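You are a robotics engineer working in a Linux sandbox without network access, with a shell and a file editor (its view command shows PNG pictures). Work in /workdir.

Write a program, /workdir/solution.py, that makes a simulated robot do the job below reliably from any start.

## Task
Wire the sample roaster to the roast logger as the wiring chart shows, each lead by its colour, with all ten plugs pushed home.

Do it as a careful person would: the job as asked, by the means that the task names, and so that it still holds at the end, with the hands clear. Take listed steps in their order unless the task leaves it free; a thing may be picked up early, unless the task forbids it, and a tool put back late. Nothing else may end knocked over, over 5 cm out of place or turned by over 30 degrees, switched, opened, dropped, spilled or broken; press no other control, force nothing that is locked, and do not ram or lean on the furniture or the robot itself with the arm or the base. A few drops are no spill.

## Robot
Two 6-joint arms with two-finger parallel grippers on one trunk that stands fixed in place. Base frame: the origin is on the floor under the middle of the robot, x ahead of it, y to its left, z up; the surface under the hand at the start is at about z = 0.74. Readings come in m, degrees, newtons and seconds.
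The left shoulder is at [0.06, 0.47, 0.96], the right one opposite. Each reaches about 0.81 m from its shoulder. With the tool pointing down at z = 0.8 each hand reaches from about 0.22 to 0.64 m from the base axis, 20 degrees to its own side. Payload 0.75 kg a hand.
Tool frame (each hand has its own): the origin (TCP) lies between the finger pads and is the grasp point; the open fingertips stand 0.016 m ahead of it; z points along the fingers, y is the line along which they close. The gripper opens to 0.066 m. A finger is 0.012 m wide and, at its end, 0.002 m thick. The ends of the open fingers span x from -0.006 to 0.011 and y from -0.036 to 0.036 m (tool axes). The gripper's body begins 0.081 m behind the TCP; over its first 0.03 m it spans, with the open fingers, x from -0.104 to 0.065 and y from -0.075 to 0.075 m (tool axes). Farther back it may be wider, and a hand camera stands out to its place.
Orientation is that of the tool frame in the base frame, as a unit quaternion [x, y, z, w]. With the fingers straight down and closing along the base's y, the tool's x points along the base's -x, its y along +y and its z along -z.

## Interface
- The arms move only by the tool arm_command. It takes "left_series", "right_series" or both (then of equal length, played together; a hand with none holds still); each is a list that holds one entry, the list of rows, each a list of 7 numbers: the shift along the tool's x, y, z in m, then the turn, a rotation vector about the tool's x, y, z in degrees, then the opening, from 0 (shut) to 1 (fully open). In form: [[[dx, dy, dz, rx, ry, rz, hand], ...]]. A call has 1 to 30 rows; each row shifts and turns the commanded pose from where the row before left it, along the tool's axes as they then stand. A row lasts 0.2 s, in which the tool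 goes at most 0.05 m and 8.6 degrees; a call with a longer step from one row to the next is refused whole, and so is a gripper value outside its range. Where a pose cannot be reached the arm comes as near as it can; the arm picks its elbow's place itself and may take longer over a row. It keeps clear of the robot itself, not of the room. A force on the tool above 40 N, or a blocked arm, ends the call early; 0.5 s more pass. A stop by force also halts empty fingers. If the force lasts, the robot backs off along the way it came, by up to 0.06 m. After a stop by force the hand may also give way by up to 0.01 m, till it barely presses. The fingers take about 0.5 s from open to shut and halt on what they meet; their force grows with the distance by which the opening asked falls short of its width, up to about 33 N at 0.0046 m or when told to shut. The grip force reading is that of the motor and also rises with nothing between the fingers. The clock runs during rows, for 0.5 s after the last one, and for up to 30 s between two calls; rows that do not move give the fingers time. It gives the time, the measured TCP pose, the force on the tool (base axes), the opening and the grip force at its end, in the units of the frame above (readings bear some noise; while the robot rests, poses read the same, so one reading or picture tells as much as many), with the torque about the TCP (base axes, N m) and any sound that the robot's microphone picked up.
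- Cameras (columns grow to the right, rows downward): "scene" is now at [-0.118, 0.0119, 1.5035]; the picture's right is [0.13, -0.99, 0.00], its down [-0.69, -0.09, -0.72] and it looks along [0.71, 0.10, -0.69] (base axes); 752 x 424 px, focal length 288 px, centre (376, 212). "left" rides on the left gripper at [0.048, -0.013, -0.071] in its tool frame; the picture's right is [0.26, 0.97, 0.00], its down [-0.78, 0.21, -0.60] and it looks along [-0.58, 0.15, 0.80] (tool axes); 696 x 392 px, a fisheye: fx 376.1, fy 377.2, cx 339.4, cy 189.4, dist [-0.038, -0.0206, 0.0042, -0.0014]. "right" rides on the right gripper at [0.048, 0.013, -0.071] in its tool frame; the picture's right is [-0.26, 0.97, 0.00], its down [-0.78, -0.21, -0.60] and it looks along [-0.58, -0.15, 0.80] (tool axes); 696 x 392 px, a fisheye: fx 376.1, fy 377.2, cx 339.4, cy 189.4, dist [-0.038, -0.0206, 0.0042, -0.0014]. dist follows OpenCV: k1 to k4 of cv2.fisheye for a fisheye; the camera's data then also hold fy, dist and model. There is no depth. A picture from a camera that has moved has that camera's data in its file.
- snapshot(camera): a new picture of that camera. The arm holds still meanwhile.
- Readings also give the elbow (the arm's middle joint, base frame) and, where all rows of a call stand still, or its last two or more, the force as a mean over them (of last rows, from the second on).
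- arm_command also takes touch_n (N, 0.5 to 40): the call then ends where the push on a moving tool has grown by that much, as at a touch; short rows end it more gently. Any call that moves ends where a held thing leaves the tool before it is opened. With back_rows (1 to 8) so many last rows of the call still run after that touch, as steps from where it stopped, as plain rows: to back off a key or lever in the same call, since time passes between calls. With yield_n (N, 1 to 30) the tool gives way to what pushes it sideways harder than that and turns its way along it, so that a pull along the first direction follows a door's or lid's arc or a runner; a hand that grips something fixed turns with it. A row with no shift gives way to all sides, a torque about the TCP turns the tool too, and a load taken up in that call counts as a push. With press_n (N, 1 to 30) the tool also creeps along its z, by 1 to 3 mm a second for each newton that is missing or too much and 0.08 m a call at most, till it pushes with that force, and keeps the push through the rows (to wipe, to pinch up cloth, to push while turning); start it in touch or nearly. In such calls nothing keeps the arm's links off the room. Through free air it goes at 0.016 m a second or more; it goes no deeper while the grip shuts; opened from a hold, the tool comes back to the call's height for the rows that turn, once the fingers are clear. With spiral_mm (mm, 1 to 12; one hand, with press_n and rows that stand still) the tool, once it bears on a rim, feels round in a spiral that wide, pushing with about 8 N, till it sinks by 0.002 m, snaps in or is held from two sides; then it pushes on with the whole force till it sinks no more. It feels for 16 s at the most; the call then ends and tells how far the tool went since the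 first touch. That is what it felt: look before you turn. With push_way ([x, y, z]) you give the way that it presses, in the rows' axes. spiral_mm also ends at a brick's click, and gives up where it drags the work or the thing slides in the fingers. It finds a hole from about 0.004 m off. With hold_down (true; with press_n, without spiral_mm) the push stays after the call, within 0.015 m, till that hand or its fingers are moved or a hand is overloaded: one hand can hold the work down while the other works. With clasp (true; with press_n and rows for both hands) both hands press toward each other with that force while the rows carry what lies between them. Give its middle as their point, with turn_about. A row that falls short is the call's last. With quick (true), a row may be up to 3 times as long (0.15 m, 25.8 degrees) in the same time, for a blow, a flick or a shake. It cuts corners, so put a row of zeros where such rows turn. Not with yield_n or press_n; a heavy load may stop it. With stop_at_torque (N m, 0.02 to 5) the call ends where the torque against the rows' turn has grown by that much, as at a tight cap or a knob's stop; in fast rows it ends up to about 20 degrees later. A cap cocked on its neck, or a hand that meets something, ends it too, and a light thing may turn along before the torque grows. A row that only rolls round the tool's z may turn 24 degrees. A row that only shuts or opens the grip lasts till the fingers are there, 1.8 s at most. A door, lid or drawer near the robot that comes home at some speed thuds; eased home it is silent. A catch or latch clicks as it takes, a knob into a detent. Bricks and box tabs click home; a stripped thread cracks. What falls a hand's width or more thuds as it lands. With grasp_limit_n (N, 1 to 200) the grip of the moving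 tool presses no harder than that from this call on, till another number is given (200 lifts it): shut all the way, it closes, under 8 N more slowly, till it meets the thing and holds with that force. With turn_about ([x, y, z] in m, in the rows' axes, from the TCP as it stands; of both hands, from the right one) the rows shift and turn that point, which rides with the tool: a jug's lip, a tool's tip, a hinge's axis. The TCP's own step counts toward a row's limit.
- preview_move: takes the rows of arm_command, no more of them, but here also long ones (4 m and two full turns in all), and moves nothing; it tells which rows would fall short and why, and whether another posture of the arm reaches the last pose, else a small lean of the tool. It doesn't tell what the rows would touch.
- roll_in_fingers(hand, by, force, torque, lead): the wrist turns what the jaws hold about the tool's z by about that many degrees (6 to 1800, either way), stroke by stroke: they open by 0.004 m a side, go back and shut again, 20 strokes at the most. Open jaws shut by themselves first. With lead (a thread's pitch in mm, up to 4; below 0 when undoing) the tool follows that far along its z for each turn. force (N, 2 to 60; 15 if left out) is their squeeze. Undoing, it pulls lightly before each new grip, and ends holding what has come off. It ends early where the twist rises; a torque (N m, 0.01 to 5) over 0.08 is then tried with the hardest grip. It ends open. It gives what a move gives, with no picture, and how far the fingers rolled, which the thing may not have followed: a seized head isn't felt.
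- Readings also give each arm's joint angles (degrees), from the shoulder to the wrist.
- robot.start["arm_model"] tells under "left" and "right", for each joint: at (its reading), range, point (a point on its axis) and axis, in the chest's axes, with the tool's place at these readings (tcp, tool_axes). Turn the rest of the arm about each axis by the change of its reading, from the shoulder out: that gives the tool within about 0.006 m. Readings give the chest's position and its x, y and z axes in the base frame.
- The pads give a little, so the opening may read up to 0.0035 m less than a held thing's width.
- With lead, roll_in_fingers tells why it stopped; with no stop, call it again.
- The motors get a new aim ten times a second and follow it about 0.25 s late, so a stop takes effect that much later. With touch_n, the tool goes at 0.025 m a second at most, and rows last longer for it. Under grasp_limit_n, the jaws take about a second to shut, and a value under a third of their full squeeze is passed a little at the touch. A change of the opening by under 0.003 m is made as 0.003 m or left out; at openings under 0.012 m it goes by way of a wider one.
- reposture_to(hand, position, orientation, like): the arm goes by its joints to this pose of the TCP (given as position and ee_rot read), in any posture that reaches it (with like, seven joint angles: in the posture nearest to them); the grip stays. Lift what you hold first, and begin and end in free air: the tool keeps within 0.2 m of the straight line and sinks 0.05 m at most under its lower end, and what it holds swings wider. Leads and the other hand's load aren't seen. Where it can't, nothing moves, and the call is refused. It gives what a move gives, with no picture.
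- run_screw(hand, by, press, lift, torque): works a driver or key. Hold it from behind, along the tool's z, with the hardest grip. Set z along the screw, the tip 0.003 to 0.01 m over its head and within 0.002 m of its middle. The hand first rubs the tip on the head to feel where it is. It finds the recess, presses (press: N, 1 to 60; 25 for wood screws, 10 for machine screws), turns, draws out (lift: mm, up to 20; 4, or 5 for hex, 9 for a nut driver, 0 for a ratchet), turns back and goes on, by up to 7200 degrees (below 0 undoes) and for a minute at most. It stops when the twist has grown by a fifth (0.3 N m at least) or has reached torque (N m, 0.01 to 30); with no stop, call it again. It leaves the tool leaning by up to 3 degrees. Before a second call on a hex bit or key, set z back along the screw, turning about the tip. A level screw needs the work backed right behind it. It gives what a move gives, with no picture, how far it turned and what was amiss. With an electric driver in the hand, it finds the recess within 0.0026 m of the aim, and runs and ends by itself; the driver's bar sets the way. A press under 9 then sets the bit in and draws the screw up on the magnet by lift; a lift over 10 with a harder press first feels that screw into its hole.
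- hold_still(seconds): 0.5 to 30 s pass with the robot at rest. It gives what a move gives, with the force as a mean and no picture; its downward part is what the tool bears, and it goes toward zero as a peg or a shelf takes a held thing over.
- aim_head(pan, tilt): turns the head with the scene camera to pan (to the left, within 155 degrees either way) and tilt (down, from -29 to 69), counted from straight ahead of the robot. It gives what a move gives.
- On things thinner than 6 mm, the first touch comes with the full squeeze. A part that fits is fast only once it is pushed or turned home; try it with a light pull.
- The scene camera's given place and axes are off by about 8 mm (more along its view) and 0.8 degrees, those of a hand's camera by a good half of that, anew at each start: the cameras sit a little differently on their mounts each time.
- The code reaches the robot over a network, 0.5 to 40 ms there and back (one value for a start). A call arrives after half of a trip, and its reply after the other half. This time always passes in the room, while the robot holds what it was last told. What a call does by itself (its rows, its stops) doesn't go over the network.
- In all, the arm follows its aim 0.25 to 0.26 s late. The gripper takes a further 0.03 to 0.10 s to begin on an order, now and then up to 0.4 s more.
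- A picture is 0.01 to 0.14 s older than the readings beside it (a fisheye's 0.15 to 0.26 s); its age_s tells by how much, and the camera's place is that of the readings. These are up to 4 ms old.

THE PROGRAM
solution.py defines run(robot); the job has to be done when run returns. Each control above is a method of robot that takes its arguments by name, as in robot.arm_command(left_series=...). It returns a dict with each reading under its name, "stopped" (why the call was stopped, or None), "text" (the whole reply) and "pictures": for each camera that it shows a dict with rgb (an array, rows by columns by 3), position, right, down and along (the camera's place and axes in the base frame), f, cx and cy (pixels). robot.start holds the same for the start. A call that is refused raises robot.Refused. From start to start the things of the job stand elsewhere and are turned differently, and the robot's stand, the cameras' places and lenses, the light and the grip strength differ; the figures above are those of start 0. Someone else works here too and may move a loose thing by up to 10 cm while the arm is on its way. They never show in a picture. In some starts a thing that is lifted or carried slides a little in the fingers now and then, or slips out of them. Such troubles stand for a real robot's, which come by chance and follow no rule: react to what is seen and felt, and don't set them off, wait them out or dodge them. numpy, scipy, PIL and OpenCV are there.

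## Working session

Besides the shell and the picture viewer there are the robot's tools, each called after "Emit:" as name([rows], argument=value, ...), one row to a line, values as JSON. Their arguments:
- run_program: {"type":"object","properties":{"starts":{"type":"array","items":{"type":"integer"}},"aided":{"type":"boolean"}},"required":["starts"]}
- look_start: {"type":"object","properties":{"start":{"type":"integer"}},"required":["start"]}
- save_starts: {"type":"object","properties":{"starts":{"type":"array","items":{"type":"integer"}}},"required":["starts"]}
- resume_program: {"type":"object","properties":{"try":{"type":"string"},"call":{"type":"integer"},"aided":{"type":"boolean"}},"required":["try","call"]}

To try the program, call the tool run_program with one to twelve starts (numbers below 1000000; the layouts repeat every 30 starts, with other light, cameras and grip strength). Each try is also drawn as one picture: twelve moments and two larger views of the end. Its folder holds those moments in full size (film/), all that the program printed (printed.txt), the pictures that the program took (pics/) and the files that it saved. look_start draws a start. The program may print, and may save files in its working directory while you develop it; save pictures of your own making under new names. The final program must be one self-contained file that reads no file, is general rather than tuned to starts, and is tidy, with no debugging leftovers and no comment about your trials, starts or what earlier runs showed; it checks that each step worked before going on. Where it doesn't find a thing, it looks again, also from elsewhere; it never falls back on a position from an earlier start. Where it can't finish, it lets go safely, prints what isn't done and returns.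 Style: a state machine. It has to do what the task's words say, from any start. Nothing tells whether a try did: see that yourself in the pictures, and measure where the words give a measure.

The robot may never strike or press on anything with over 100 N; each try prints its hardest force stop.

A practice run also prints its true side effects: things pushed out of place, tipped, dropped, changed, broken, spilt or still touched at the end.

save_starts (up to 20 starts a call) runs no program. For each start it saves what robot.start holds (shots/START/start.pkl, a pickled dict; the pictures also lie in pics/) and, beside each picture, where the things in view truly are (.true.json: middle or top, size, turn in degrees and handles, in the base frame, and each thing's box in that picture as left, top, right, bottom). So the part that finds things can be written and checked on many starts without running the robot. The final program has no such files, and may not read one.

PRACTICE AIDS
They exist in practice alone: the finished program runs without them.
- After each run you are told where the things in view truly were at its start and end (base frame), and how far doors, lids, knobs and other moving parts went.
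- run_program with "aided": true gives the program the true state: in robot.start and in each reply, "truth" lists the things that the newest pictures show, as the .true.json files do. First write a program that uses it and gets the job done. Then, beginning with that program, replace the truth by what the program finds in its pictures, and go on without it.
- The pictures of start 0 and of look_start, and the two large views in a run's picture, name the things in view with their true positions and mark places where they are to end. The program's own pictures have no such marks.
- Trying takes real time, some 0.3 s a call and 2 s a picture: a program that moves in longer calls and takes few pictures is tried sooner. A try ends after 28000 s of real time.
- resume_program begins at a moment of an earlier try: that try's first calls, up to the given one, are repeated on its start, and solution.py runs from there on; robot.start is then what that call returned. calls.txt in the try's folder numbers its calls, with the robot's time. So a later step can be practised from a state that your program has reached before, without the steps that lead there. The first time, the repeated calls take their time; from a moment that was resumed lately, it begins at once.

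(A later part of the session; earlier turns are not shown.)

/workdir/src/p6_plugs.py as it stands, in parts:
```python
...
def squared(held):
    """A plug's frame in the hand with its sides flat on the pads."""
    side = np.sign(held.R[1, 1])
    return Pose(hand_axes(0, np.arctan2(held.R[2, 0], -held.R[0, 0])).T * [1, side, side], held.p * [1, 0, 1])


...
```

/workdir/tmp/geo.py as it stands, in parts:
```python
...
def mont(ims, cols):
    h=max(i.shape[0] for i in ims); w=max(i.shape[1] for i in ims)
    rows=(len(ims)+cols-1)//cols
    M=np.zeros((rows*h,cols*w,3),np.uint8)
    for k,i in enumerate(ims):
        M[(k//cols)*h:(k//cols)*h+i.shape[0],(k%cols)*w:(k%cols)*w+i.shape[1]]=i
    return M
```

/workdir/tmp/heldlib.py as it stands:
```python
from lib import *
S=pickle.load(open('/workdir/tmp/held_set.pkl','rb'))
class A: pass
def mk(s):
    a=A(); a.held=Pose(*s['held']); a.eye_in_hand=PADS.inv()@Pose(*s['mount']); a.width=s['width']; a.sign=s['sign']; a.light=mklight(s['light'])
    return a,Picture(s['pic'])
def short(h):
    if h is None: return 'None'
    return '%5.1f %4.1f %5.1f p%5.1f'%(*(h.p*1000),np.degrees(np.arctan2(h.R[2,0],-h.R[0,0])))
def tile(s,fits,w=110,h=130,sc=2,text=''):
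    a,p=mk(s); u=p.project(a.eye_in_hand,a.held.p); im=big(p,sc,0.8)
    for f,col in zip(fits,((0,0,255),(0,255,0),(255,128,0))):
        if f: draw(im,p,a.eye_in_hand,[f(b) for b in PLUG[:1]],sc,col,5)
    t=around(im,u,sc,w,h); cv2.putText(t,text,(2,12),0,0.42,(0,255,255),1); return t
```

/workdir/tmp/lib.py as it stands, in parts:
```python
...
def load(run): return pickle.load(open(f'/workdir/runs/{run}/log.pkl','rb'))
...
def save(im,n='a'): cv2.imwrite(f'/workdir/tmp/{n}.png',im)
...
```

```bash
cd /workdir && cat src/p3_sight.py src/p5_calib.py src/p7_chart.py
```

```text
# ---------------------------------------------------------------- colours and outlines

# Colours as multiples of the bench's grey, and the hues (degrees) that count as them.
SHADES = {"yellow": (2.3, 2.0, 0.85), "green": (0.77, 1.55, 1.03), "red": (2.0, 0.78, 0.72),
          "blue": (0.75, 1.2, 2.0), "white": (2.2, 2.2, 2.2), "roaster": (0.32, 0.63, 0.57)}
HUES = {"red": (-35, 24), "yellow": (28, 95), "green": (100, 178), "blue": (188, 265), "roaster": (140, 200)}


def chroma(rgb):
    return rgb @ np.array([1, np.exp(2j * np.pi / 3), np.exp(-2j * np.pi / 3)], np.complex64)


class Light:
    """The bench's grey at some of its points in a picture, and the multiple of it at which the camera burns out."""

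    def __init__(self, picture, eye, points):
        pixels = picture.project(eye, points).reshape(1, -1, 2)
        self.grey = np.median(sample(picture.rgb, pixels)[picture.holds(pixels)], axis=0) + 1
        brightest = np.percentile(cv2.blur(picture.rgb, (3, 3)).max(-1), 99.9)
        self.ceiling = max(min(brightest, 250) / self.grey.max(), 1.25)

    def tint(self, rgb, colour):
        """How strongly pixels show a colour: about 1 at full, 0 on the bench."""
        balanced, shade = np.minimum(rgb / self.grey, self.ceiling), np.minimum(SHADES[colour], self.ceiling)
        seen, pale = chroma(balanced), balanced.min(-1) - 1
        if colour == "white":
            shown = (pale - np.maximum(np.abs(seen) - 0.35, 0)) / (shade[0] - 1)
        else:
            low, high = np.radians(HUES[colour])
            inside = (high - low) / 2 - np.abs(wrap(np.angle(seen) - (low + high) / 2))
            strength = np.maximum(np.abs(seen) - (0.3 * np.maximum(pale, 0) if colour == "blue" else 0), 0)
            shown = strength / abs(chroma(shade)) * np.clip(inside / (12 * DEG), 0, 1)
        return shown.astype(np.float32)


def rounded_box(half, radius):
    quarter = np.linspace(0, np.pi / 2, 4)
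    corner = np.array([[np.sin(a), np.cos(a) * np.cos(b), np.cos(a) * np.sin(b)] for a in quarter for b in quarter])
    corner = np.array(half) - radius + radius * corner
    return np.concatenate([corner * signs for signs in itertools.product((-1, 1), repeat=3)])


def rod(*rings):
    """A round body along x, given by (x, radius) pairs."""
    angles = np.arange(36) * np.pi / 18
    return np.array([[x, radius * np.cos(a), radius * np.sin(a)] for x, radius in rings for a in angles])


def hull(pixels):
    return cv2.convexHull(pixels.astype(np.float32))


def depth_inside(polygon, pixels):
    return np.array([cv2.pointPolygonTest(polygon, (float(u), float(v)), True) for u, v in pixels])


def outline(picture, eye, body, spacing=2.5):
    """Points of a convex body on its outline in the picture, with the outward normals there."""
    pixels = picture.project(eye, body)
    order = cv2.convexHull(pixels.astype(np.float32), returnPoints=False)[:, 0]
    order = np.r_[order, order[0]]
    sides = np.diff(pixels[order], axis=0)
    run = np.r_[0, np.cumsum(np.linalg.norm(sides, axis=1))]
    at = np.arange(0, run[-1], max(spacing, run[-1] / 200))
    points = np.stack([np.interp(at, run, column) for column in body[order].T], 1)
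    normals = unit(sides[np.searchsorted(run, at, "right") - 1] @ [[0, -1], [1, 0]])
    outward = np.sum(normals * (picture.project(eye, points) - pixels.mean(0)), 1)
    return points, normals * np.sign(outward)[:, None]


def falling_edges(field, pixels, normals, reach):
    """Along each normal: the offset and the size of the field's steepest fall."""
    steps = np.arange(-reach - 2, reach + 2.1, 0.5)
    values = sample(field, pixels[:, None] + steps[:, None] * normals[:, None], np.nan)
    fall = np.nan_to_num(values[:, :-4] - values[:, 4:], nan=-1.0)
    fall = ndimage.gaussian_filter1d(fall, 1.0, axis=1)
    best = np.clip((fall * (1 - 0.3 * (steps[2:-2] / reach) ** 2)).argmax(1), 1, fall.shape[1] - 2)
    before, peak, after = (fall[np.arange(len(best)), best + k] for k in (-1, 0, 1))
    fine = np.clip(0.5 * (before - after) / np.minimum(before - 2 * peak + after, -1e-6), -1, 1)
    return steps[best + 2] + 0.5 * fine, peak


def fit_outline(picture, field, bodies, eye_of, spread, reaches, covers=(), least=0.08):
    """Fit the view of convex bodies to a field that is high inside them.

    eye_of(x) is the camera's pose in the bodies' frame, spread the prior spread of x, covers the
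    outlines of whatever hides them. Returns x and the share of the outline that was found.
    """
    x, share = np.zeros(len(spread)), 0.0
    for reach in reaches:
        eye, parts = eye_of(x), []
        hulls = [hull(picture.project(eye, body)) for body in bodies]
        for k, body in enumerate(bodies):
            points, normals = outline(picture, eye, body)
            pixels = picture.project(eye, points)
            free = picture.holds(pixels, 4)
            for polygon in [*covers, *hulls[:k], *hulls[k + 1:]]:
                free &= depth_inside(polygon, pixels + normals) < -1.5
            parts.append((points[free], pixels[free], normals[free]))
        points, pixels, normals = map(np.concatenate, zip(*parts))
        if len(points) < 12:
            return x, 0.0
        offsets, falls = falling_edges(field, pixels, normals, reach)
        weights = np.clip(falls / least - 0.5, 0, 1)
        found = pixels + offsets[:, None] * normals
        scale = max(reach / 4, 0.6)

        def misses(x):
            return np.sum((picture.project(eye_of(x), points) - found) * normals, 1)

        for _ in range(4):
            miss = misses(x)
            J = np.stack([(misses(x + 1e-5 * step) - miss) / 1e-5 for step in np.eye(len(x))], 1)
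            w = weights / (1 + (miss / scale) ** 2) / (3 * scale) ** 2
            curvature = J.T @ (J * w[:, None]) + np.diag(spread ** -2.0)
            x = x - np.linalg.solve(curvature, J.T @ (w * miss) + x / spread ** 2)
        share = np.mean((weights > 0.5) & (np.abs(misses(x)) < 1.2))
    return x, share
# ---------------------------------------------------------------- an arm's own errors

class Calibration:
    """Fits an arm's joint zeros, its camera's mount and the devices' frames to its sightings of the sockets.

    The frames take up what is left of the arm's errors, so each arm has its own.
    """

    SPREAD = np.r_[np.array([0.5, 0.5, 0.5, 3, 3, 3]) * DEG, [0.5 * DEG] * 3, [5 * MM] * 3,
                   [30 * MM, 30 * MM, 0.3 * MM, 2 * DEG] * len(DEVICES)]

    def __init__(self, arm, rough_frames):
        self.arm, self.rough_frames, self.frames = arm, dict(rough_frames), dict(rough_frames)
        self.x, self.covariance, self.views = np.zeros(len(self.SPREAD)), None, []

    def _unpack(self, x):
        x, mount = x * self.SPREAD, self.arm.stated_mount
        frames = {name: level(rough.p + off[:3], rough.yaw + off[3])
                  for (name, rough), off in zip(self.rough_frames.items(), x[12:].reshape(-1, 4))}
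        return x[:6], Pose(turn(x[6:9]) @ mount.R, mount.p + x[9:12]), frames

    def _eye(self, x, name, q):
        zero, mount, frames = self._unpack(x)
        return frames[name].inv() @ self.arm.chain.forward(q + zero) @ mount

    def _misses(self, x):
        return np.concatenate([picture.project(self._eye(x, name, q), SOCKET_PLACES[list(seen)]) - list(seen.values())
                               for name, q, picture, seen in self.views]).ravel()

    def _refit(self):
        def residuals(x):
            misses = self._misses(x) / 0.8
            return np.r_[misses / (1 + (misses / 2) ** 2) ** 0.35, x]

        rough = least_squares(lambda x: np.r_[self._misses(x) / 2, x], self.x, method="lm")
        fine = least_squares(residuals, rough.x, method="lm")
        self.x, self.covariance = fine.x, np.linalg.inv(fine.jac.T @ fine.jac)
        self.arm.zero, self.arm.mount, frames = self._unpack(self.x)
        self.frames.update({name: frames[name] for name, *_ in self.views})

    def _doubt(self, name, q):
        """How far a device's sockets may show from where they are expected in a posture."""
        places = np.array([self._eye(self.x + step, name, q).inv().p for step in [0, *1e-3 * np.eye(len(self.x))]])
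        J = (places[1:] - places[0]).T / 1e-3
        return np.sqrt(np.trace(J @ self.covariance @ J.T))

    def _viewpoints(self, name, room, axes, distance, angles, gap):
        for *degrees, angle in itertools.product(*axes, angles):
            hand = viewpoint(self.arm, self.frames[name].p, hand_axes(*np.radians(degrees)), distance, angle * DEG)
            q = self.arm.solve(hand) if room.clearance(hand, self.arm.opening) > gap else None
            if self.arm.leeway(q) > 5 * DEG and abs(q[3]) < 90 * DEG:
                yield hand, q

    def _look_from(self, hand, name, room, first):
        try:
            travel(self.arm, hand, room)
        except Trouble:
            return False
        picture = self.arm.look()
        seen = sight_sockets(picture, self.frames[name].inv() @ self.arm.eye(), name, None if first else 0.02)
        if len(seen) < (5 if first else 3):
            return False
        self.views.append((name, self.arm.q, picture, seen))
        self._refit()
        return True

    def measure(self, name, room, distances):
        """Look at all of a device's sockets from afar, then from these distances on the sides that tell the most."""
        self.arm.opening, distances, tried = FULL_OPENING, list(distances), []
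        afar = self._viewpoints(name, room, ([0], (33, 22), [0]), 0.39, (18, 14, 22, 10, 26, 42, 6, 30), 0.06)
        if not any(self._look_from(hand, name, room, first=True) for hand, _ in afar):
            raise Trouble(f"the {self.arm.side} hand did not find the sockets of the {name}")
        sides = (-35, -15, 0, 15, 35), (15, 30, 42), (-20, 0, 20)
        for _ in range(len(distances) + 4):
            choice = [(self._doubt(name, q), hand, q) for distance in distances[:1]
                      for hand, q in self._viewpoints(name, room, sides, distance, [21], 0.025)
                      if all(np.abs(q - other).max() > 10 * DEG for other in tried)]
            if not choice:
                break
            _, hand, q = max(choice, key=lambda view: view[0] if view[0] < 9 * MM else -view[0])
            tried.append(q)
            if self._look_from(hand, name, room, first=False):
                distances.pop(0)


def correct_scene_eye(picture, rough_frames, frames):
    """The scene camera's pose that puts the devices where the hands have found them."""
    feet = np.array([[0, y, TABLE_Z - SOCKET_Z] for y in (-0.05, 0.05)])
    pixels = picture.project(picture.pose, np.concatenate([rough_frames[name](feet) for name in frames]))
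    points = np.concatenate([frame(feet) for frame in frames.values()])

    def eye_of(x):
        return Pose(turn(x[:3] * 1.5 * DEG) @ picture.pose.R, picture.pose.p + x[3:] * 8 * MM)

    return eye_of(least_squares(lambda x: np.r_[(picture.project(eye_of(x), points) - pixels).ravel() / 2, x],
                                np.zeros(6)).x)
# ---------------------------------------------------------------- reading the chart

CHART = Pose(turn([0, 25 * DEG, 0]), np.array([158, -26, 137]) * MM)  # in the logger's frame
CHART_ROWS = np.array([[0, 0, z * MM] for z in (65, 32.5, 0, -32.5, -65)])
LABEL_PLACES = SOCKET_PLACES + [0, 0, 22.5 * MM]


def read_patches(arm, room, frame, places, half, axes, distance, angle):
    """Flat pictures of five patches of print: the hand looks at the middle one, then at any that was hidden."""
    patch = grid(0, np.linspace(half[0], -half[0], 100), np.linspace(half[1], -half[1], 40)).swapaxes(0, 1) * MM
    patches = {}
    for aim in (2, 0, 4, 1, 3):
        if aim not in patches:
            picture = look_at(arm, room, frame(places[aim]), axes, distance, angle)
            covers = finger_covers(arm, picture)
            for k, place in enumerate(places):
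                pixels = picture.project(arm.eye(), frame(patch + place))
                rim = pixels[::13, ::11].reshape(-1, 2)
                if picture.holds(rim).all() and all(depth_inside(cover, rim).max() < -3 for cover in covers):
                    patches.setdefault(k, sample(picture.rgb, pixels))
    if len(patches) < len(places):
        raise Trouble("some of the print is hidden")
    return [patches[k] for k in range(len(places))]


def word_shape(patch):
    """A printed word, light or dark, brought to one size, as a unit vector."""
    grey = cv2.GaussianBlur(patch.mean(-1), (0, 0), 0.8)
    ink = np.abs(grey - np.median(np.concatenate([grey[0], grey[-1]])))
    inked = np.argwhere(ink >= 0.5 * np.percentile(ink, 97))
    places = inked.mean(0) + inked.std(0) * grid(np.linspace(-2, 2, 20), np.linspace(-2, 2, 40), 0)[..., :2]
    shape = cv2.GaussianBlur(sample(ink, places[..., ::-1]), (0, 0), 0.8)
    return unit((shape - shape.mean()).ravel())


def pair_off(likeness, least):
    """The column that goes with each row, if every pair is alike enough."""
    rows, columns = linear_sum_assignment(-likeness)
    if likeness[rows, columns].min() < least:
        raise Trouble("the chart is not clear")
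    return [int(column) for column in columns]


def read_labels(arm, room, name, heading):
    """The shapes of the words over a device's sockets."""
    axes = hand_axes(-arm.sign * heading / 2, 35 * DEG)
    return np.array([word_shape(patch) for patch in
                     read_patches(arm, room, room.frames[name], LABEL_PLACES, (24, 11.5), axes, 0.24, 18 * DEG)])


def read_wiring(arm, room, labels, heading):
    """The ends of the leads: each row's colour, and the sockets whose labels look like the row's two words."""
    left, right = (read_patches(arm, room, room.frames["logger"] @ CHART, CHART_ROWS + [0, y * MM, 0], (half, 14),
                                hand_axes(heading, 30 * DEG), 0.28, 42 * DEG) for y, half in ((113, 41), (-88, 45)))
    sockets = {name: pair_off(np.array([word_shape(word) for word in words]) @ labels[name].T, 0.6)
               for name, words in (("roaster", left), ("logger", [patch[:, 40:] for patch in right]))}
    bars = np.array([patch[12:28, 4:22].mean((0, 1)) / np.median(patch[:, 40:], (0, 1)) for patch in right])
    shades = np.array([SHADES[colour] for colour in COLOURS]) / SHADES["white"]
    colours = pair_off(1 - np.abs(chroma(bars)[:, None] - chroma(shades)), 0.55)
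    return [End(COLOURS[colour], name, sockets[name][row]) for row, colour in enumerate(colours) for name in DEVICES]
```

```bash
cd /workdir && cat src/p4_things.py
```

```text
# ---------------------------------------------------------------- the things of the job

DEVICES = ("roaster", "logger")
COLOURS = ("yellow", "green", "white", "blue", "red")
PIN_LENGTH = {"yellow": 14 * MM, "green": 14 * MM, "white": 14 * MM, "blue": 10 * MM, "red": 10 * MM}

# A device's frame is at its middle socket with x into the face; a plug's is in its body with x along the pin.
SOCKET_Z = TABLE_Z + 42.5 * MM
SOCKET_PLACES = np.array([[0, y * MM, 0] for y in (100, 50, 0, -50, -100)])
DISC_RADIUS = 9 * MM
FACE_HALF_WIDTH = 132.5 * MM
PLUG_Z = TABLE_Z + 7 * MM
PLUG_NOSE = 14 * MM
PLUG_WIDTH = 14 * MM
PLUG = [rounded_box([PLUG_NOSE, 7 * MM, 7 * MM], 2.9 * MM), rod((-PLUG_NOSE, 4.05 * MM), (-24.5 * MM, 2.7 * MM))]
CORD_ROOT = rod((-PLUG_NOSE, 3.6 * MM), (-28 * MM, 2.2 * MM))
CORD_STUB = rod((-24 * MM, 2.1 * MM), (-42 * MM, 2.1 * MM))
FINGER_END = np.array([[5.6, 0, 16.3], [-5.6, 0, 16.3], [12.5, 4, -40], [-12.5, 1, -40], [16.5, 25, -40],
                       [-16.5, 25, -40]]) * MM
FINGER_ROOT = np.array(list(itertools.product((-35, 13), (12, 42), (-39, -80)))) * MM
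AHEAD_OF_PLUG = 38 * MM * np.array([[np.cos(a), np.sin(a), 0] for a in np.arange(-45, 46, 3) * DEG])


def grid(xs, ys, zs):
    return np.squeeze(np.stack(np.meshgrid(xs, ys, zs, indexing="ij"), -1))


def finger_covers(arm, picture):
    """The outlines of the fingers' parts in their own camera's picture, the end on the camera's side first."""
    covers = []
    for part, side in itertools.product((FINGER_END, FINGER_ROOT), (-arm.sign, arm.sign)):
        corners = (part + [0, arm.width / 2 + 0.3 * MM, 0]) * [1, side, 1]
        edges = np.concatenate([np.linspace(a, b, 8) for a, b in itertools.combinations(corners, 2)])
        covers.append(hull(picture.project(arm.eye_in_hand, edges)))
    return covers


def open_bench(picture, eye, points, room, covers=()):
    """Which points on the bench a camera sees past the devices and the covers."""
    mask = np.ones(picture.rgb.shape[:2], np.uint8)
    for cover in covers:
        cv2.fillConvexPoly(mask, np.round(cover).astype(np.int32), 0)
    free = sample(mask, picture.project(eye, points)) > 0
    for height in np.arange(0, 0.09, 0.02):
        above = points + (eye.p - points) * height / (eye.p[2] - points[..., 2:])
        for frame in room.frames.values():
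            local = frame.inv()(above)
            free &= (local[..., 0] < 0) | (np.abs(local[..., 1]) > FACE_HALF_WIDTH + 4 * MM)
    return free


def peaks(score, apart, least):
    """Indices of the local maxima above least, the highest first."""
    tops = np.argwhere((score == cv2.dilate(score, np.ones((apart, apart), np.uint8))) & (score > least))
    kept = []
    for top in sorted(map(tuple, tops), key=lambda top: -score[top]):
        if all(np.hypot(*np.subtract(top, other)) > apart / 2 for other in kept):
            kept.append(top)
    return kept


def face_tint(rgb, light, device):
    """1 where pixels have the colour of a device's front."""
    if device == "logger":
        return np.clip(2.5 * light.tint(rgb, "white"), 0, 1)
    return np.clip(2.5 * light.tint(rgb, device), 0, 1) * (rgb[..., 0] < 0.8 * light.grey[0])


def find_devices(picture):
    """Rough frames of the roaster and the logger, which stand side by side, from their fronts' feet; or None."""
    cell = 3 * MM
    points = grid(np.arange(0.3, 0.85, cell), np.arange(-0.7, 0.7, cell), TABLE_Z)
    top = sample(picture.rgb, picture.project(picture.pose, points))
    light = Light(picture, picture.pose, grid(np.arange(0.25, 0.5, 0.01), np.arange(-0.3, 0.3, 0.01), TABLE_Z))
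    deep, wide, _ = np.moveaxis(grid(np.arange(-20, 21) * cell, np.abs(np.arange(-52, 53)) * cell, 0), -1, 0)
    inside = (wide < FACE_HALF_WIDTH) & (deep >= 0) & (deep < 50 * MM)
    before = (wide < FACE_HALF_WIDTH) & (deep < 0) & (deep > -40 * MM)
    beside = (wide > FACE_HALF_WIDTH) & (deep >= 0) & (deep < 25 * MM)
    kernel = inside / inside.sum() - 1.5 * before / before.sum() - 0.5 * beside / beside.sum()
    places, allowed = {}, True
    for name in DEVICES:
        score = cv2.filter2D(face_tint(top, light, name), -1, kernel) * allowed
        if score.max() < 0.1:
            return None
        places[name] = np.r_[points.reshape(-1, 3)[score.argmax(), :2], SOCKET_Z]
        off = np.abs(points - places[name])
        allowed = (off[..., 0] < 0.06) & (off[..., 1] > 2 * FACE_HALF_WIDTH) & (off[..., 1] < 0.5)
    along = places["roaster"] - places["logger"]
    return {name: level(place, -np.arctan(along[0] / along[1])) for name, place in places.items()}


def plug_fields(picture, light, colour):
    """Fields that are high on a plug: its colour alone, then with the glare that may wash that out."""
    shown = light.tint(picture.rgb, colour)
    return [shown] if colour == "white" else [shown, shown + np.maximum(light.tint(picture.rgb, "white"), 0)]


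def pixels_on(picture, eye, body, hidden, covers):
    """The colours of the pixels on a convex body, but for those on the hidden bodies and under the covers."""
    mask = np.zeros(picture.rgb.shape[:2], np.uint8)
    for k, polygon in enumerate([hull(picture.project(eye, part)) for part in [body, *hidden]] + covers):
        cv2.fillConvexPoly(mask, np.round(polygon).astype(np.int32), int(k == 0))
    return picture.rgb[mask > 0]


def colour_of(picture, eye, light, plug, covers):
    """The colour of a plug, from its whole outline and from its back, on which no glare falls."""
    parts = [pixels_on(picture, eye, plug(PLUG[0] * 0.9), [], covers),
             pixels_on(picture, eye, plug(PLUG[0] * [0, 0.9, 0.9] - [PLUG_NOSE, 0, 0]), [plug(PLUG[1])], covers)]
    shown = {colour: max(light.tint(rgb, colour).sum() / (len(rgb) + 5) for rgb in parts) for colour in COLOURS}
    shown["white"] = 0.19
    return max(shown, key=shown.get)


def right_way_round(picture, eye, light, colour, plug, covers):
    """A plug's frame, turned about if its cord shows at the end that was taken for the pin's."""
    def cord_shows(frame):
        rgb = pixels_on(picture, eye, frame(CORD_ROOT), [frame(PLUG[0] * 1.08)], covers)
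        return (np.clip(2.5 * light.tint(rgb, colour), 0, 1).sum() + 8) / (len(rgb) + 16)

    about = plug @ level([0, 0, 0], np.pi)
    return about if cord_shows(about) > cord_shows(plug) + 0.2 else plug


def spot_plugs(picture, eye, shown, points, free):
    """Plugs lying on the free part of a grid of points: (score, frame), the likeliest first."""
    cell = points[1, 0, 0] - points[0, 0, 0]
    top = np.clip(1.5 * sample(shown, picture.project(eye, points)), 0, 1)
    size = int(round(6 * MM / cell)) * 2 + 1
    reach, shift = int(45 * MM / cell), int(9 * MM / cell)
    padded, soft, found = np.pad(top, reach + shift, "edge"), cv2.blur(top, (3, 3)), []
    blobs = (cv2.blur(top, (size, size)) - cv2.blur(top, (4 * size, 4 * size))) * free
    for row, column in peaks(blobs, int(30 * MM / cell) | 1, 0.25)[:8]:
        window = padded[row:row + 2 * (reach + shift) + 1, column:column + 2 * (reach + shift) + 1]
        middle, fits = points[row, column], []
        for yaw in np.arange(0, 360, 5) * DEG:
            frame, masks = level([*middle[:2], PLUG_Z], yaw), []
            for body in (*PLUG, CORD_STUB):
                rays = frame(body) - eye.p
                flat = eye.p + rays * (middle[2] - eye.p[2]) / rays[:, 2:] - middle
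                corners = np.round(hull(flat[:, 1::-1] / cell + reach) * 16).astype(np.int32)
                masks.append(cv2.fillConvexPoly(np.zeros((2 * reach + 1,) * 2, np.uint8), corners, 1, shift=4) > 0)
            body, tail = masks[0], (masks[1] | masks[2]) & ~masks[0]
            rim = (cv2.dilate(body.astype(np.uint8), np.ones((size, size))) > 0) & ~body & ~tail
            kernel = 0.75 * body / body.sum() + 0.25 * tail / max(tail.sum(), 1) - rim / rim.sum()
            score = cv2.matchTemplate(window, kernel.astype(np.float32), cv2.TM_CCORR)
            frame = frame.shifted([*(np.array(np.unravel_index(score.argmax(), score.shape)) - shift) * cell, 0])
            ahead = sample(soft, (frame(AHEAD_OF_PLUG) - points[0, 0])[None, :, 1::-1] / cell)
            fits.append((float(score.max() - 0.3 * ahead.max()), frame))
        found.append(max(fits, key=lambda fit: fit[0]))
    return sorted(found, key=lambda item: -item[0])


def fit_plug(picture, eye, shown, guess, spread, covers, reaches, roll=0.0):
    """A plug's frame near a guess that is rolled about the pin, and the share of its outline that was found."""
    def moved(x):
        return guess @ Pose(turn(x[3:]) @ turn([roll, 0, 0]), x[:3])

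    cord = hull(picture.project(eye, guess(rod((-23 * MM, 3.5 * MM), (-40 * MM, 5 * MM)))))
    x, share = fit_outline(picture, shown, PLUG, lambda x: moved(x).inv() @ eye,
                           np.array(spread) * [MM, MM, MM, DEG, DEG, DEG], reaches, [*covers, cord])
    return moved(x), share


def disc_field(picture, device):
    """High on a socket's disc, low on the front round it."""
    red = np.log(cv2.GaussianBlur(picture.rgb[..., 0], (0, 0), 0.6) + 12)
    return red if device == "roaster" else -red


def spot_discs(picture, eye, device):
    """Socket discs in the plane of a device's front; eye is in the device's frame."""
    points = grid(0, np.arange(-0.2, 0.2, MM), np.arange(-0.1, 0.1, MM))
    front = sample(disc_field(picture, device), picture.project(eye, points))
    score = np.zeros_like(front)
    for radius in DISC_RADIUS / MM * np.array([0.78, 0.88, 1, 1.13, 1.28]):
        steps = np.arange(-int(1.45 * radius), int(1.45 * radius) + 1)
        distance = np.hypot(steps[:, None], steps)
        ring = ((distance < steps[-1] + 0.3) & (distance > 0.45 * radius)).astype(np.float32)
        disc = np.clip(radius - distance + 0.5, 0, 1)
        disc = (disc - np.average(disc, weights=ring)) * ring
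        spread = cv2.filter2D(front ** 2, -1, ring) - cv2.filter2D(front, -1, ring) ** 2 / ring.sum()
        match = cv2.filter2D(front, -1, disc / np.linalg.norm(disc))
        score = np.maximum(score, match / np.sqrt(np.maximum(spread, 0) + ring.sum() * 0.03 ** 2))
    return [points[top] for top in peaks(score.astype(np.float32), 21, 0.7)]


def fit_disc(picture, eye, device, place, covers=(), reaches=(4, 3, 2), spread=3 * MM):
    """The pixel of a disc's middle near a place, and the share of its rim that was found."""
    ray = unit(place - eye.p)
    across = np.linalg.svd(ray[None])[2]

    def eye_of(x):
        return eye.shifted(-place - x @ across)

    x, share = fit_outline(picture, disc_field(picture, device), [rod((0, DISC_RADIUS))], eye_of,
                           np.array([0.2 * np.linalg.norm(place - eye.p), spread, spread]), reaches, covers)
    return picture.project(eye_of(x), np.zeros(3)), share


def whole_row(discs):
    """Five of the discs that stand evenly in a row, from left to right, or None."""
    for first, last in itertools.permutations(discs, 2):
        if 0.15 < first[1] - last[1] < 0.28 and abs(first[2] - last[2]) < 0.06:
            gaps = np.linalg.norm(np.linspace(first, last, 5)[:, None] - np.array(discs), axis=-1)
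            if gaps.min(1).max() < 9 * MM:
                return [discs[k] for k in gaps.argmin(1)]
    return None


def sight_sockets(picture, eye, device, doubt):
    """{index: pixel} of the sockets in view. With no bound for the eye's error, all five must show."""
    discs = spot_discs(picture, eye, device)
    if doubt is None:
        pairs = enumerate(whole_row(discs) or [])
    else:
        pairs = [(k, disc) for k, place in enumerate(SOCKET_PLACES) for disc in discs
                 if np.linalg.norm(disc - place) < doubt]
    fits = {k: fit_disc(picture, eye, device, disc) for k, disc in pairs}
    return {k: pixel for k, (pixel, share) in fits.items() if share > 0.7}


# ---------------------------------------------------------------- keeping clear

def mirrored(*points):
    return np.array([[x, y * a, z] for x, y, z in points for a in (-1, 1)]) * MM


HAND_BODY = np.concatenate([
    mirrored(*[(x, y, z) for x in (-20, 35) for y in range(16, 77, 10) for z in (-81, -105)]),
    mirrored((64, 28, -72), (64, 0, -72), (45, 28, -70), (64, 28, -100)),
    mirrored(*[(x, y, z) for x, z in ((-75, -110), (-108, -104), (-108, -135), (-70, -150)) for y in (8, 25)]),
    mirrored(*[(x, 35, z) for x in (-35, 35) for z in (-130, -170, -215)])])
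FINGER_BULK = mirrored(*[(side * np.interp(-z, (-16, 5, 28, 50), (6, 10, 15, 20)),
                          np.interp(-z, (-16, 5, 28, 50), (2, 11, 20, 27)), z)
                         for z in (16, 6, -5, -16, -28, -39, -50, -70) for side in (-1, 0, 1)])
HELD_BULK = np.array([[28, 0, 0], [14, 7, 0], [14, -7, 0], [0, 0, -7], [-24, 0, 0]]) * MM
BLOCKS = {"platform": [((-300, -620, 0), (182, 620, 834))],
          "roaster": [((0, -134, -42), (220, 134, 44)), ((28, -75, 44), (220, 95, 300)),
                      ((110, -134, 44), (220, 0, 300))],
          "logger": [((0, -134, -42), (115, 134, 44)), ((115, -165, -42), (220, 165, 330))],
          "plug": [((-42, -8, -8), (0, 8, 8))]}
# Turns of the waist, shoulder and elbow that take a hand up and back.
DETOURS = np.array([[0, 0, 0], [0, -3, 3], [0, -6, 12], [0, -12, 6], [0, -22, 22], [15, -12, 20], [-15, -12, 20]]) * DEG


@dataclass(eq=False)
class End:
    """One end of a lead and the socket that it belongs in."""
    colour: str
    device: str
    socket: int
    seated: bool = False  # its pin is in the socket
    roll: float = 0.0
    snapped: bool = False  # it was heard to latch
    home: bool = False  # it was checked and found pushed home
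    fresh: Pose = None  # how it showed in its socket when it was freshly pushed home
    pushes: int = 0
    tries: int = 0
    arm: Arm = None  # the one that pushes it home

    def judge(self, seen):
        """Tell from how the plug shows in its socket whether it is home and straight, and whether it is latched."""
        out = -PLUG_NOSE - seen.p[0]
        askew = self.pushes < 4 and np.linalg.norm(seen([-PLUG_NOSE, 0, 0])[1:]) > 1.2 * MM
        if self.fresh is None and out < (2.2 if self.snapped and self.pushes > 1 else 0.6) * MM:
            self.fresh, self.snapped = seen, True
        if self.fresh:
            out = self.fresh.p[0] - seen.p[0]
        self.home = bool(self.fresh and not askew and out < 0.8 * MM and abs(seen.roll - self.fresh.roll) < 8 * DEG)
        self.snapped &= out < 3 * MM

    def __str__(self):
        return f"the {self.colour} plug for socket {self.socket + 1} of the {self.device}"


@dataclass
class Room:
    """Where the devices stand and which plugs stick out of them."""
    frames: dict
    ends: list = field(default_factory=list)

    @property
    def middle(self):
        return np.mean([frame.p for frame in self.frames.values()], 0)

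    def socket(self, end):
        return self.frames[end.device] @ Pose(p=SOCKET_PLACES[end.socket])

    def side(self, end):
        """1 if an end's device is the left one, else -1."""
        return np.sign(self.frames[end.device].p[1] - self.middle[1])

    def under_lead(self, end, place):
        """Whether a place on the bench is where an end's lead arches down from its socket."""
        x, y, _ = self.socket(end).inv()(place)
        return x > -0.15 and abs(y) < 25 * MM

    def without(self, end):
        return Room(self.frames, [other for other in self.ends if other is not end])

    def seated_plugs(self):
        return [self.socket(end) @ Pose(p=[-PLUG_NOSE, 0, 0]) for end in self.ends if end.seated]

    def clearance(self, hand, opening, held=None):
        """The least distance from a hand and its plug to the devices, the seated plugs and the robot's platform."""
        fingers = FINGER_BULK + np.sign(FINGER_BULK) * [0, (opening or PLUG_WIDTH) / 2, 0]
        points = hand(np.concatenate([HAND_BODY, fingers] + ([] if held is None else [held(HELD_BULK)])))
        least = points[:len(HAND_BODY), 2].min() - TABLE_Z
        plugs = [("plug", self.socket(end)) for end in self.ends if end.seated]
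        for name, frame in [("platform", Pose()), *self.frames.items(), *plugs]:
            local = frame.inv()(points)
            for low, high in np.array(BLOCKS[name]) * MM:
                outside = np.maximum(low - local, local - high)
                gaps = np.linalg.norm(np.maximum(outside, 0), axis=1) + np.minimum(outside.max(1), 0)
                least = min(least, gaps.min())
        return least


def route(arm, goal, room, step=0.04):
    """The shortest clear joint path to a pose, by way of up to two places higher up or farther back; or None."""
    def clearance(hand):
        return room.clearance(hand, arm.opening, arm.held)

    @functools.cache
    def leg(a, b):
        path = arm.sweep(postures[a], postures[b], step)
        return all(hand.p[2] > floor and clearance(hand) > keep for hand in map(arm.hand, path)) and path

    def length(way):
        return np.linalg.norm(np.diff(postures[list(way)], axis=0) * [3, 3, 3, 1, 1, 1], axis=1).sum() + 0.1 * len(way)

    here, ends = arm.hand(), [arm.q, arm.solve(goal)]
    if ends[1] is None:
        return None
    keep = min(20 * MM, clearance(here) - 3 * MM, clearance(goal) - 3 * MM)
    floor = min(here.p[2], goal.p[2], TABLE_Z + 0.1) - 8 * MM
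    vias = [np.r_[a[:3] + detour, b[3:]] for detour in DETOURS for a, b in itertools.product(ends, repeat=2)]
    postures = np.array(ends + [q for q in vias if arm.leeway(q) > 0])
    ways = [(0, *way, 1) for count in range(3) for way in itertools.permutations(range(2, len(postures)), count)]
    for way in sorted(ways, key=length):
        pairs = list(zip(way, way[1:]))
        if all(leg(*pair) for pair in sorted(pairs, key=min)):
            return [q for pair in pairs for q in leg(*pair)]
    return None


def travel(arm, goal, room, rest=2, step=0.04):
    arm.run(route(arm, goal, room, step), rest)


def viewpoint(arm, point, axes, distance, angle):
    """The hand's pose from which a point shows midway between the fingers, at an angle ahead of their direction.

    At less than about 22 degrees it shows clear of the fingertips.
    """
    eye = arm.eye_in_hand.p
    return Pose(axes, point - axes @ (eye + distance * np.array([-np.sin(angle), -eye[1] / 0.11, np.cos(angle)])))


def look_at(arm, room, point, axes, distance=0.2, angle=19 * DEG):
    """A picture of a point from a hand camera, with the hand turned as near to these axes as it can be."""
    reach = point - arm.chain.points[0]
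    easy = Pose(hand_axes(np.arctan2(reach[1], reach[0]), 15 * DEG))
    for farther, part in itertools.product((1, 1.25), (0, 0.25, 0.5, 0.75, 1)):
        hand = viewpoint(arm, point, Pose(axes).toward(easy, part).R, farther * distance, angle)
        if arm.leeway(arm.solve(hand)) > 2 * DEG and room.clearance(hand, arm.opening) > 10 * MM:
            path = route(arm, hand, room)
            if path:
                arm.run(path, rest=2)
                return arm.look()
    raise Trouble(f"the {arm.side} hand cannot look there")
```

```bash
cd /workdir/tmp && cat > an77.py <<'E'
import pickle,numpy as np,itertools
W,C=pickle.load(open('cands.pkl','rb'))
S=pickle.load(open('held_set.pkl','rb'))
print(len(W),list(C))
def pick(a,kmm,kdeg,cap,bonus,floor=0.55):
    pen=np.minimum(kmm*a[:,1]+kdeg*np.abs(a[:,2]),cap)
    sc=a[:,0]-pen; sc[0]+=bonus
    sc[a[:,0]<floor]=-9
    i=sc.argmax()
    return a[i] if sc[i]>-5 else None
def err(r): return np.hypot(r[3],r[4]),abs(r[5])
for name in C:
    plain,slid=C[name]
    print(name,'tight share pct',np.percentile([a[0,0] for a in plain],[2,10,50,90]).round(2))
    res=[]
    for kmm,kdeg,cap,bonus in itertools.product((0,0.01,0.02,0.04),(0,0.004,0.008,0.016),(0.1,0.15,0.2,0.25,0.35),(0,0.05,0.1)):
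        P=[pick(a,kmm,kdeg,cap,bonus) for a in plain]; Q=[pick(a,kmm,kdeg,cap,bonus) for a in slid]
        e=np.array([err(r) for r in P if r is not None]); q=np.array([err(r) if r is not None else (99,99) for r in Q])
        res.append((int(((e[:,0]>3)|(e[:,1]>5)).sum()),int(((q[:,0]>4)|(q[:,1]>8)).sum()),sum(r is None for r in P),np.sqrt((e**2).mean(0)).round(2),(kmm,kdeg,cap,bonus)))
    res.sort(key=lambda r:3*r[0]+r[1])
    print(len(plain),len(slid))
    for r in res[:10]: print(r)
    print('no pen',[r for r in res if r[4]==(0,0,0.1,0.1)])
E
python3 an77.py
```

```text
303 ['lin', 'log.8', 'log1.3']
lin tight share pct [0.41 0.56 0.8  1.  ]
303 101
(20, 15, 4, array([1.95, 2.89]), (0.04, 0.008, 0.35, 0.1))
(21, 14, 4, array([1.97, 2.64]), (0.02, 0.008, 0.35, 0.1))
(21, 16, 4, array([1.95, 2.99]), (0.04, 0.004, 0.35, 0.1))
(21, 16, 4, array([2.02, 3.04]), (0.04, 0.008, 0.2, 0.1))
(21, 16, 4, array([2.02, 3.04]), (0.04, 0.008, 0.25, 0.1))
(22, 14, 4, array([2.05, 3.05]), (0.02, 0.008, 0.25, 0.1))
(22, 16, 4, array([2.05, 3.05]), (0.02, 0.008, 0.15, 0.1))
(22, 16, 4, array([2.05, 3.05]), (0.02, 0.008, 0.2, 0.1))
(22, 16, 4, array([2.02, 3.13]), (0.04, 0.004, 0.2, 0.1))
(22, 16, 4, array([2.02, 3.13]), (0.04, 0.004, 0.25, 0.1))
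no pen [(48, 16, 4, array([2.53, 4.15]), (0, 0, 0.1, 0.1))]
log.8 tight share pct [0.26 0.49 0.8  1.  ]
303 101
(20, 16, 17, array([2.02, 2.89]), (0.04, 0.008, 0.2, 0.1))
(20, 16, 17, array([2.02, 2.89]), (0.04, 0.008, 0.25, 0.1))
(20, 16, 17, array([2.02, 2.95]), (0.04, 0.016, 0.25, 0.05))
(20, 16, 17, array([2.02, 2.89]), (0.04, 0.016, 0.25, 0.1))
(20, 16, 17, array([1.96, 2.82]), (0.04, 0.016, 0.35, 0.05))
(20, 16, 17, array([1.95, 2.76]), (0.04, 0.016, 0.35, 0.1))
(20, 17, 17, array([1.96, 2.76]), (0.04, 0.008, 0.35, 0.1))
(21, 15, 17, array([2.02, 2.96]), (0.04, 0.016, 0.2, 0.05))
(21, 15, 17, array([2.02, 2.9 ]), (0.04, 0.016, 0.2, 0.1))
(21, 16, 17, array([2.02, 2.94]), (0.02, 0, 0.1, 0.1))
no pen [(39, 15, 17, array([2.27, 3.44]), (0, 0, 0.1, 0.1))]
log1.3 tight share pct [0.34 0.55 0.83 1.  ]
303 101
(24, 14, 5, array([2.26, 3.39]), (0.04, 0.016, 0.2, 0.1))
(24, 14, 5, array([2.18, 3.29]), (0.04, 0.016, 0.35, 0.1))
(24, 15, 5, array([2.24, 3.42]), (0.04, 0.008, 0.2, 0.1))
(24, 15, 5, array([2.24, 3.42]), (0.04, 0.008, 0.25, 0.1))
(24, 15, 5, array([2.16, 3.33]), (0.04, 0.008, 0.35, 0.1))
(24, 15, 5, array([2.26, 3.38]), (0.04, 0.016, 0.25, 0.1))
(25, 14, 5, array([2.34, 3.47]), (0.02, 0.016, 0.15, 0.1))
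(25, 14, 5, array([2.23, 3.27]), (0.02, 0.016, 0.2, 0.1))
(25, 14, 5, array([2.23, 3.27]), (0.02, 0.016, 0.25, 0.1))
(25, 14, 5, array([2.21, 3.03]), (0.02, 0.016, 0.35, 0.1))
no pen [(49, 13, 5, array([2.62, 3.85]), (0, 0, 0.1, 0.1))]
```

```bash
cd /workdir/tmp && cat > an78.py <<'E'
import pickle,numpy as np,itertools
W,C=pickle.load(open('cands.pkl','rb'))
S=pickle.load(open('held_set.pkl','rb'))
def pick(a,kmm,kdeg,cap,bonus,floor=0.55):
    pen=np.minimum(kmm*a[:,1]+kdeg*np.abs(a[:,2]),cap)
    sc=a[:,0]-pen; sc[0]+=bonus
    sc[a[:,0]<floor]=-9
    i=sc.argmax()
    return (i,a[i]) if sc[i]>-5 else (None,None)
np.set_printoptions(precision=2,suppress=True,linewidth=200)
plain,slid=C['lin']
for k,a in zip(W,plain):
    i,r=pick(a,0.02,0.008,0.3,0.1)
    if r is None or np.hypot(r[3],r[4])>3 or abs(r[5])>5: print(k,S[k]['run'],S[k]['i'],S[k]['state'],i,r,'tight',a[0])
print()
for k,a in zip(W[::3],slid):
    i,r=pick(a,0.02,0.008,0.3,0.1)
    if r is None or np.hypot(r[3],r[4])>4 or abs(r[5])>8:
        j=np.argmin(np.hypot(a[:,3],a[:,4])+0.3*np.abs(a[:,5]))
        print(k,S[k]['run'],S[k]['i'],S[k]['state'],i,r,'nearest',a[j])
E
python3 an78.py
```

```text
15 033_start60 63 grasp 10 [ 0.6  10.85  0.59  8.61  3.66 -1.49] tight [ 0.19  1.02  0.26 -1.74  0.7  -1.16]
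16 033_start60 64 carry 5 [ 0.62  9.72  1.26  7.5   3.36 -2.16] tight [ 0.18  1.1   0.43 -1.61  0.79 -1.33]
17 033_start60 65 line_up 5 [ 0.68 10.    0.98  7.77  3.44 -1.88] tight [ 0.21  1.28 -0.41 -2.13  0.82 -0.49]
49 033_start70 63 grasp None None tight [ 0.47  0.53  0.02 -1.01 -0.11 -0.92]
80 033_start71 66 grasp None None tight [ 0.38  0.86  0.02 -0.77 -0.76 -0.92]
114 033_start74 62 carry None None tight [ 0.39  0.96 -0.51 -1.18 -1.2  -0.39]
174 033_start88 60 grasp 45 [  0.82   9.38  15.44   4.76  -7.27 -16.34] tight [ 0.53  0.68 -0.32 -1.04  0.2  -0.58]
206 035_start71 72 carry 7 [ 0.65  1.06  9.03 -2.43 -0.81 -9.93] tight [ 0.41  1.16  1.05 -2.13  0.67 -1.95]
207 035_start71 73 line_up 7 [  0.71   0.94   9.39  -2.28  -0.83 -10.29] tight [ 0.41  1.18  1.02 -2.13  0.7  -1.92]
487 036_start71 66 grasp 45 [  0.74  14.96  18.37   6.57 -12.9  -19.27] tight [ 0.47  0.37 -0.62 -1.17 -0.13 -0.28]
488 036_start71 67 carry 5 [ 0.62  5.48 -0.25  3.68  1.49 -0.65] tight [ 0.48  0.49 -0.02 -1.26  0.12 -0.88]
570 036_start87 37 grasp 1 [ 0.78  2.96 -4.13 -1.64 -3.25  3.23] tight [ 0.47  1.68 -0.41 -1.06 -1.93 -0.49]
571 036_start87 38 carry 9 [ 0.76  4.13 -1.45 -2.91 -4.18  0.55] tight [ 0.58  2.47 -2.06 -0.78 -2.67  1.16]
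709 040_start103 62 grasp None None tight [ 0.43  0.6   0.13 -1.22  0.24 -1.03]
766 040_start105 39 grasp 21 [  0.64   9.9   24.94   8.29   1.2  -25.84] tight [ 0.43  1.27 -0.14 -1.75  0.94 -0.76]
776 040_start105 61 carry 3 [ 0.68  2.27  5.09 -0.13 -2.11 -5.99] tight [ 0.52  1.43  0.1  -0.74 -1.51 -1.  ]
901 040_start109 65 grasp 7 [ 0.89  0.82  6.76 -1.1  -1.02 -7.66] tight [ 0.56  0.22  0.66 -1.43 -0.09 -1.56]
902 040_start109 66 carry 1 [ 0.94  0.67  5.44 -1.31 -0.95 -6.34] tight [ 0.73  0.54  1.17 -1.   -0.1  -2.07]
903 040_start109 67 line_up 7 [ 0.98  0.79  5.92 -0.9  -0.82 -6.82] tight [ 0.67  0.53  1.05 -1.02 -0.07 -1.95]
991 040_start86 59 grasp 10 [ 0.56  8.51  0.78  4.68  5.56 -1.68] tight [ 0.48  2.49 -0.06 -1.91  2.16 -0.84]
992 040_start86 60 carry 1 [ 1.    5.07  0.64  1.38  3.88 -1.54] tight [ 0.45  1.8   0.16 -0.99  1.42 -1.06]
993 040_start86 61 line_up 1 [ 1.    5.02  0.08  1.25  3.9  -0.98] tight [ 0.71  2.92  1.79 -0.6   2.48 -2.69]
1023 046_start111 61 line_up 1 [ 0.99  1.12 -6.24 -0.65  0.43  5.34] tight [ 0.72  0.27 -2.04 -1.65 -0.52  1.14]
1176 046_start116 58 grasp 7 [ 0.57  2.62  8.05  0.27  1.64 -8.95] tight [ 0.48  1.77  0.5  -2.08  1.38 -1.4 ]
1298 046_start120 62 carry 5 [ 0.76  7.21 -1.04  5.3   2.11  0.14] tight [ 0.33  0.3  -0.25 -1.44 -0.01 -0.65]
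1402 051_start1000 85 grasp 10 [ 0.61  5.72 -1.9   3.43  2.59  1.  ] tight [ 0.54  0.87 -0.02 -1.    0.41 -0.88]

15 033_start60 63 grasp 21 [  0.66   6.84  17.6    1.53 -13.23 -12.78] nearest [ 0.14 11.24 -0.62 -4.36 -1.23  5.45]
49 033_start70 63 grasp 28 [  0.56   9.57 -15.11   0.43  -0.93  13.25] nearest [ 0.49  8.18 -2.29  1.2   1.1   0.43]
206 035_start71 72 carry 5 [ 0.61  7.77  3.39 -3.29 -1.12 -9.81] nearest [ 0.53  8.38  3.03 -2.73 -0.83 -9.46]
269 035_start77 61 carry 6 [  0.66   4.59 -10.61   3.86   2.02   4.05] nearest [ 0.67  8.25 -6.73  0.44  0.26  0.17]
487 036_start71 66 grasp 17 [  0.68   6.79  18.11   5.59 -13.11 -18.86] nearest [ 0.41  8.43 -1.24 -0.74  0.12  0.5 ]
570 036_start87 37 grasp 0 [ 0.7   1.9  -0.24 -3.98 -5.03 -1.11] nearest [ 0.78  6.53 -5.48  0.4  -2.2   4.12]
573 036_start87 41 draw_back 25 [ 0.87 11.91 -8.55  4.61  3.18  1.57] nearest [ 0.79 12.52 -7.06  0.45  1.04  0.09]
744 040_start104 62 carry 13 [  0.63  10.97   2.33   6.02 -22.59  -6.06] nearest [ 0.54 11.93 -1.7   2.74 -0.02 -2.03]
993 040_start86 61 line_up 1 [ 0.99  4.17 -2.12  2.    4.54  0.41] nearest [ 0.99  4.17 -2.12  2.    4.54  0.41]
1237 046_start118 68 grasp 2 [ 0.76 10.33  2.44  4.69  3.15  1.23] nearest [ 0.69 11.14  2.63  0.48  1.39  1.04]
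1288 046_start120 39 grasp 0 [ 0.56  0.81 -0.1   5.51  1.65 -2.2 ] nearest [ 0.6   7.11 -2.67 -0.7  -0.28  0.38]
1297 046_start120 61 grasp 7 [  0.73   2.48  15.96   9.96  -5.07 -14.14] nearest [0.71 9.67 1.61 1.9  0.99 0.21]
1391 051_start1000 60 line_up 14 [  0.8    5.   -13.92   2.91   3.97   4.51] nearest [ 0.76  7.18 -9.43 -0.61  1.32  0.02]
1403 051_start1000 89 grasp 7 [ 0.71  1.57  9.35  5.26  1.82 -6.22] nearest [ 0.46  5.24  3.29  1.19  1.06 -0.15]
```

```bash
cd /workdir/tmp && cat > an79.py <<'E'
from heldlib import *
K=[15,16,17,174,206,207,487,488,570,766,776,901,991,992,1023,1176,1298,1402]
ims=[]
for k in K:
    s=S[k]; a,p=mk(s)
    ims.append(tile(s,[None,squared(a.held)],w=90,h=100,text='%d %s'%(k,s['state'])))
save(mont(ims,6))
E
python3 an79.py
```

```text
(no output)
```

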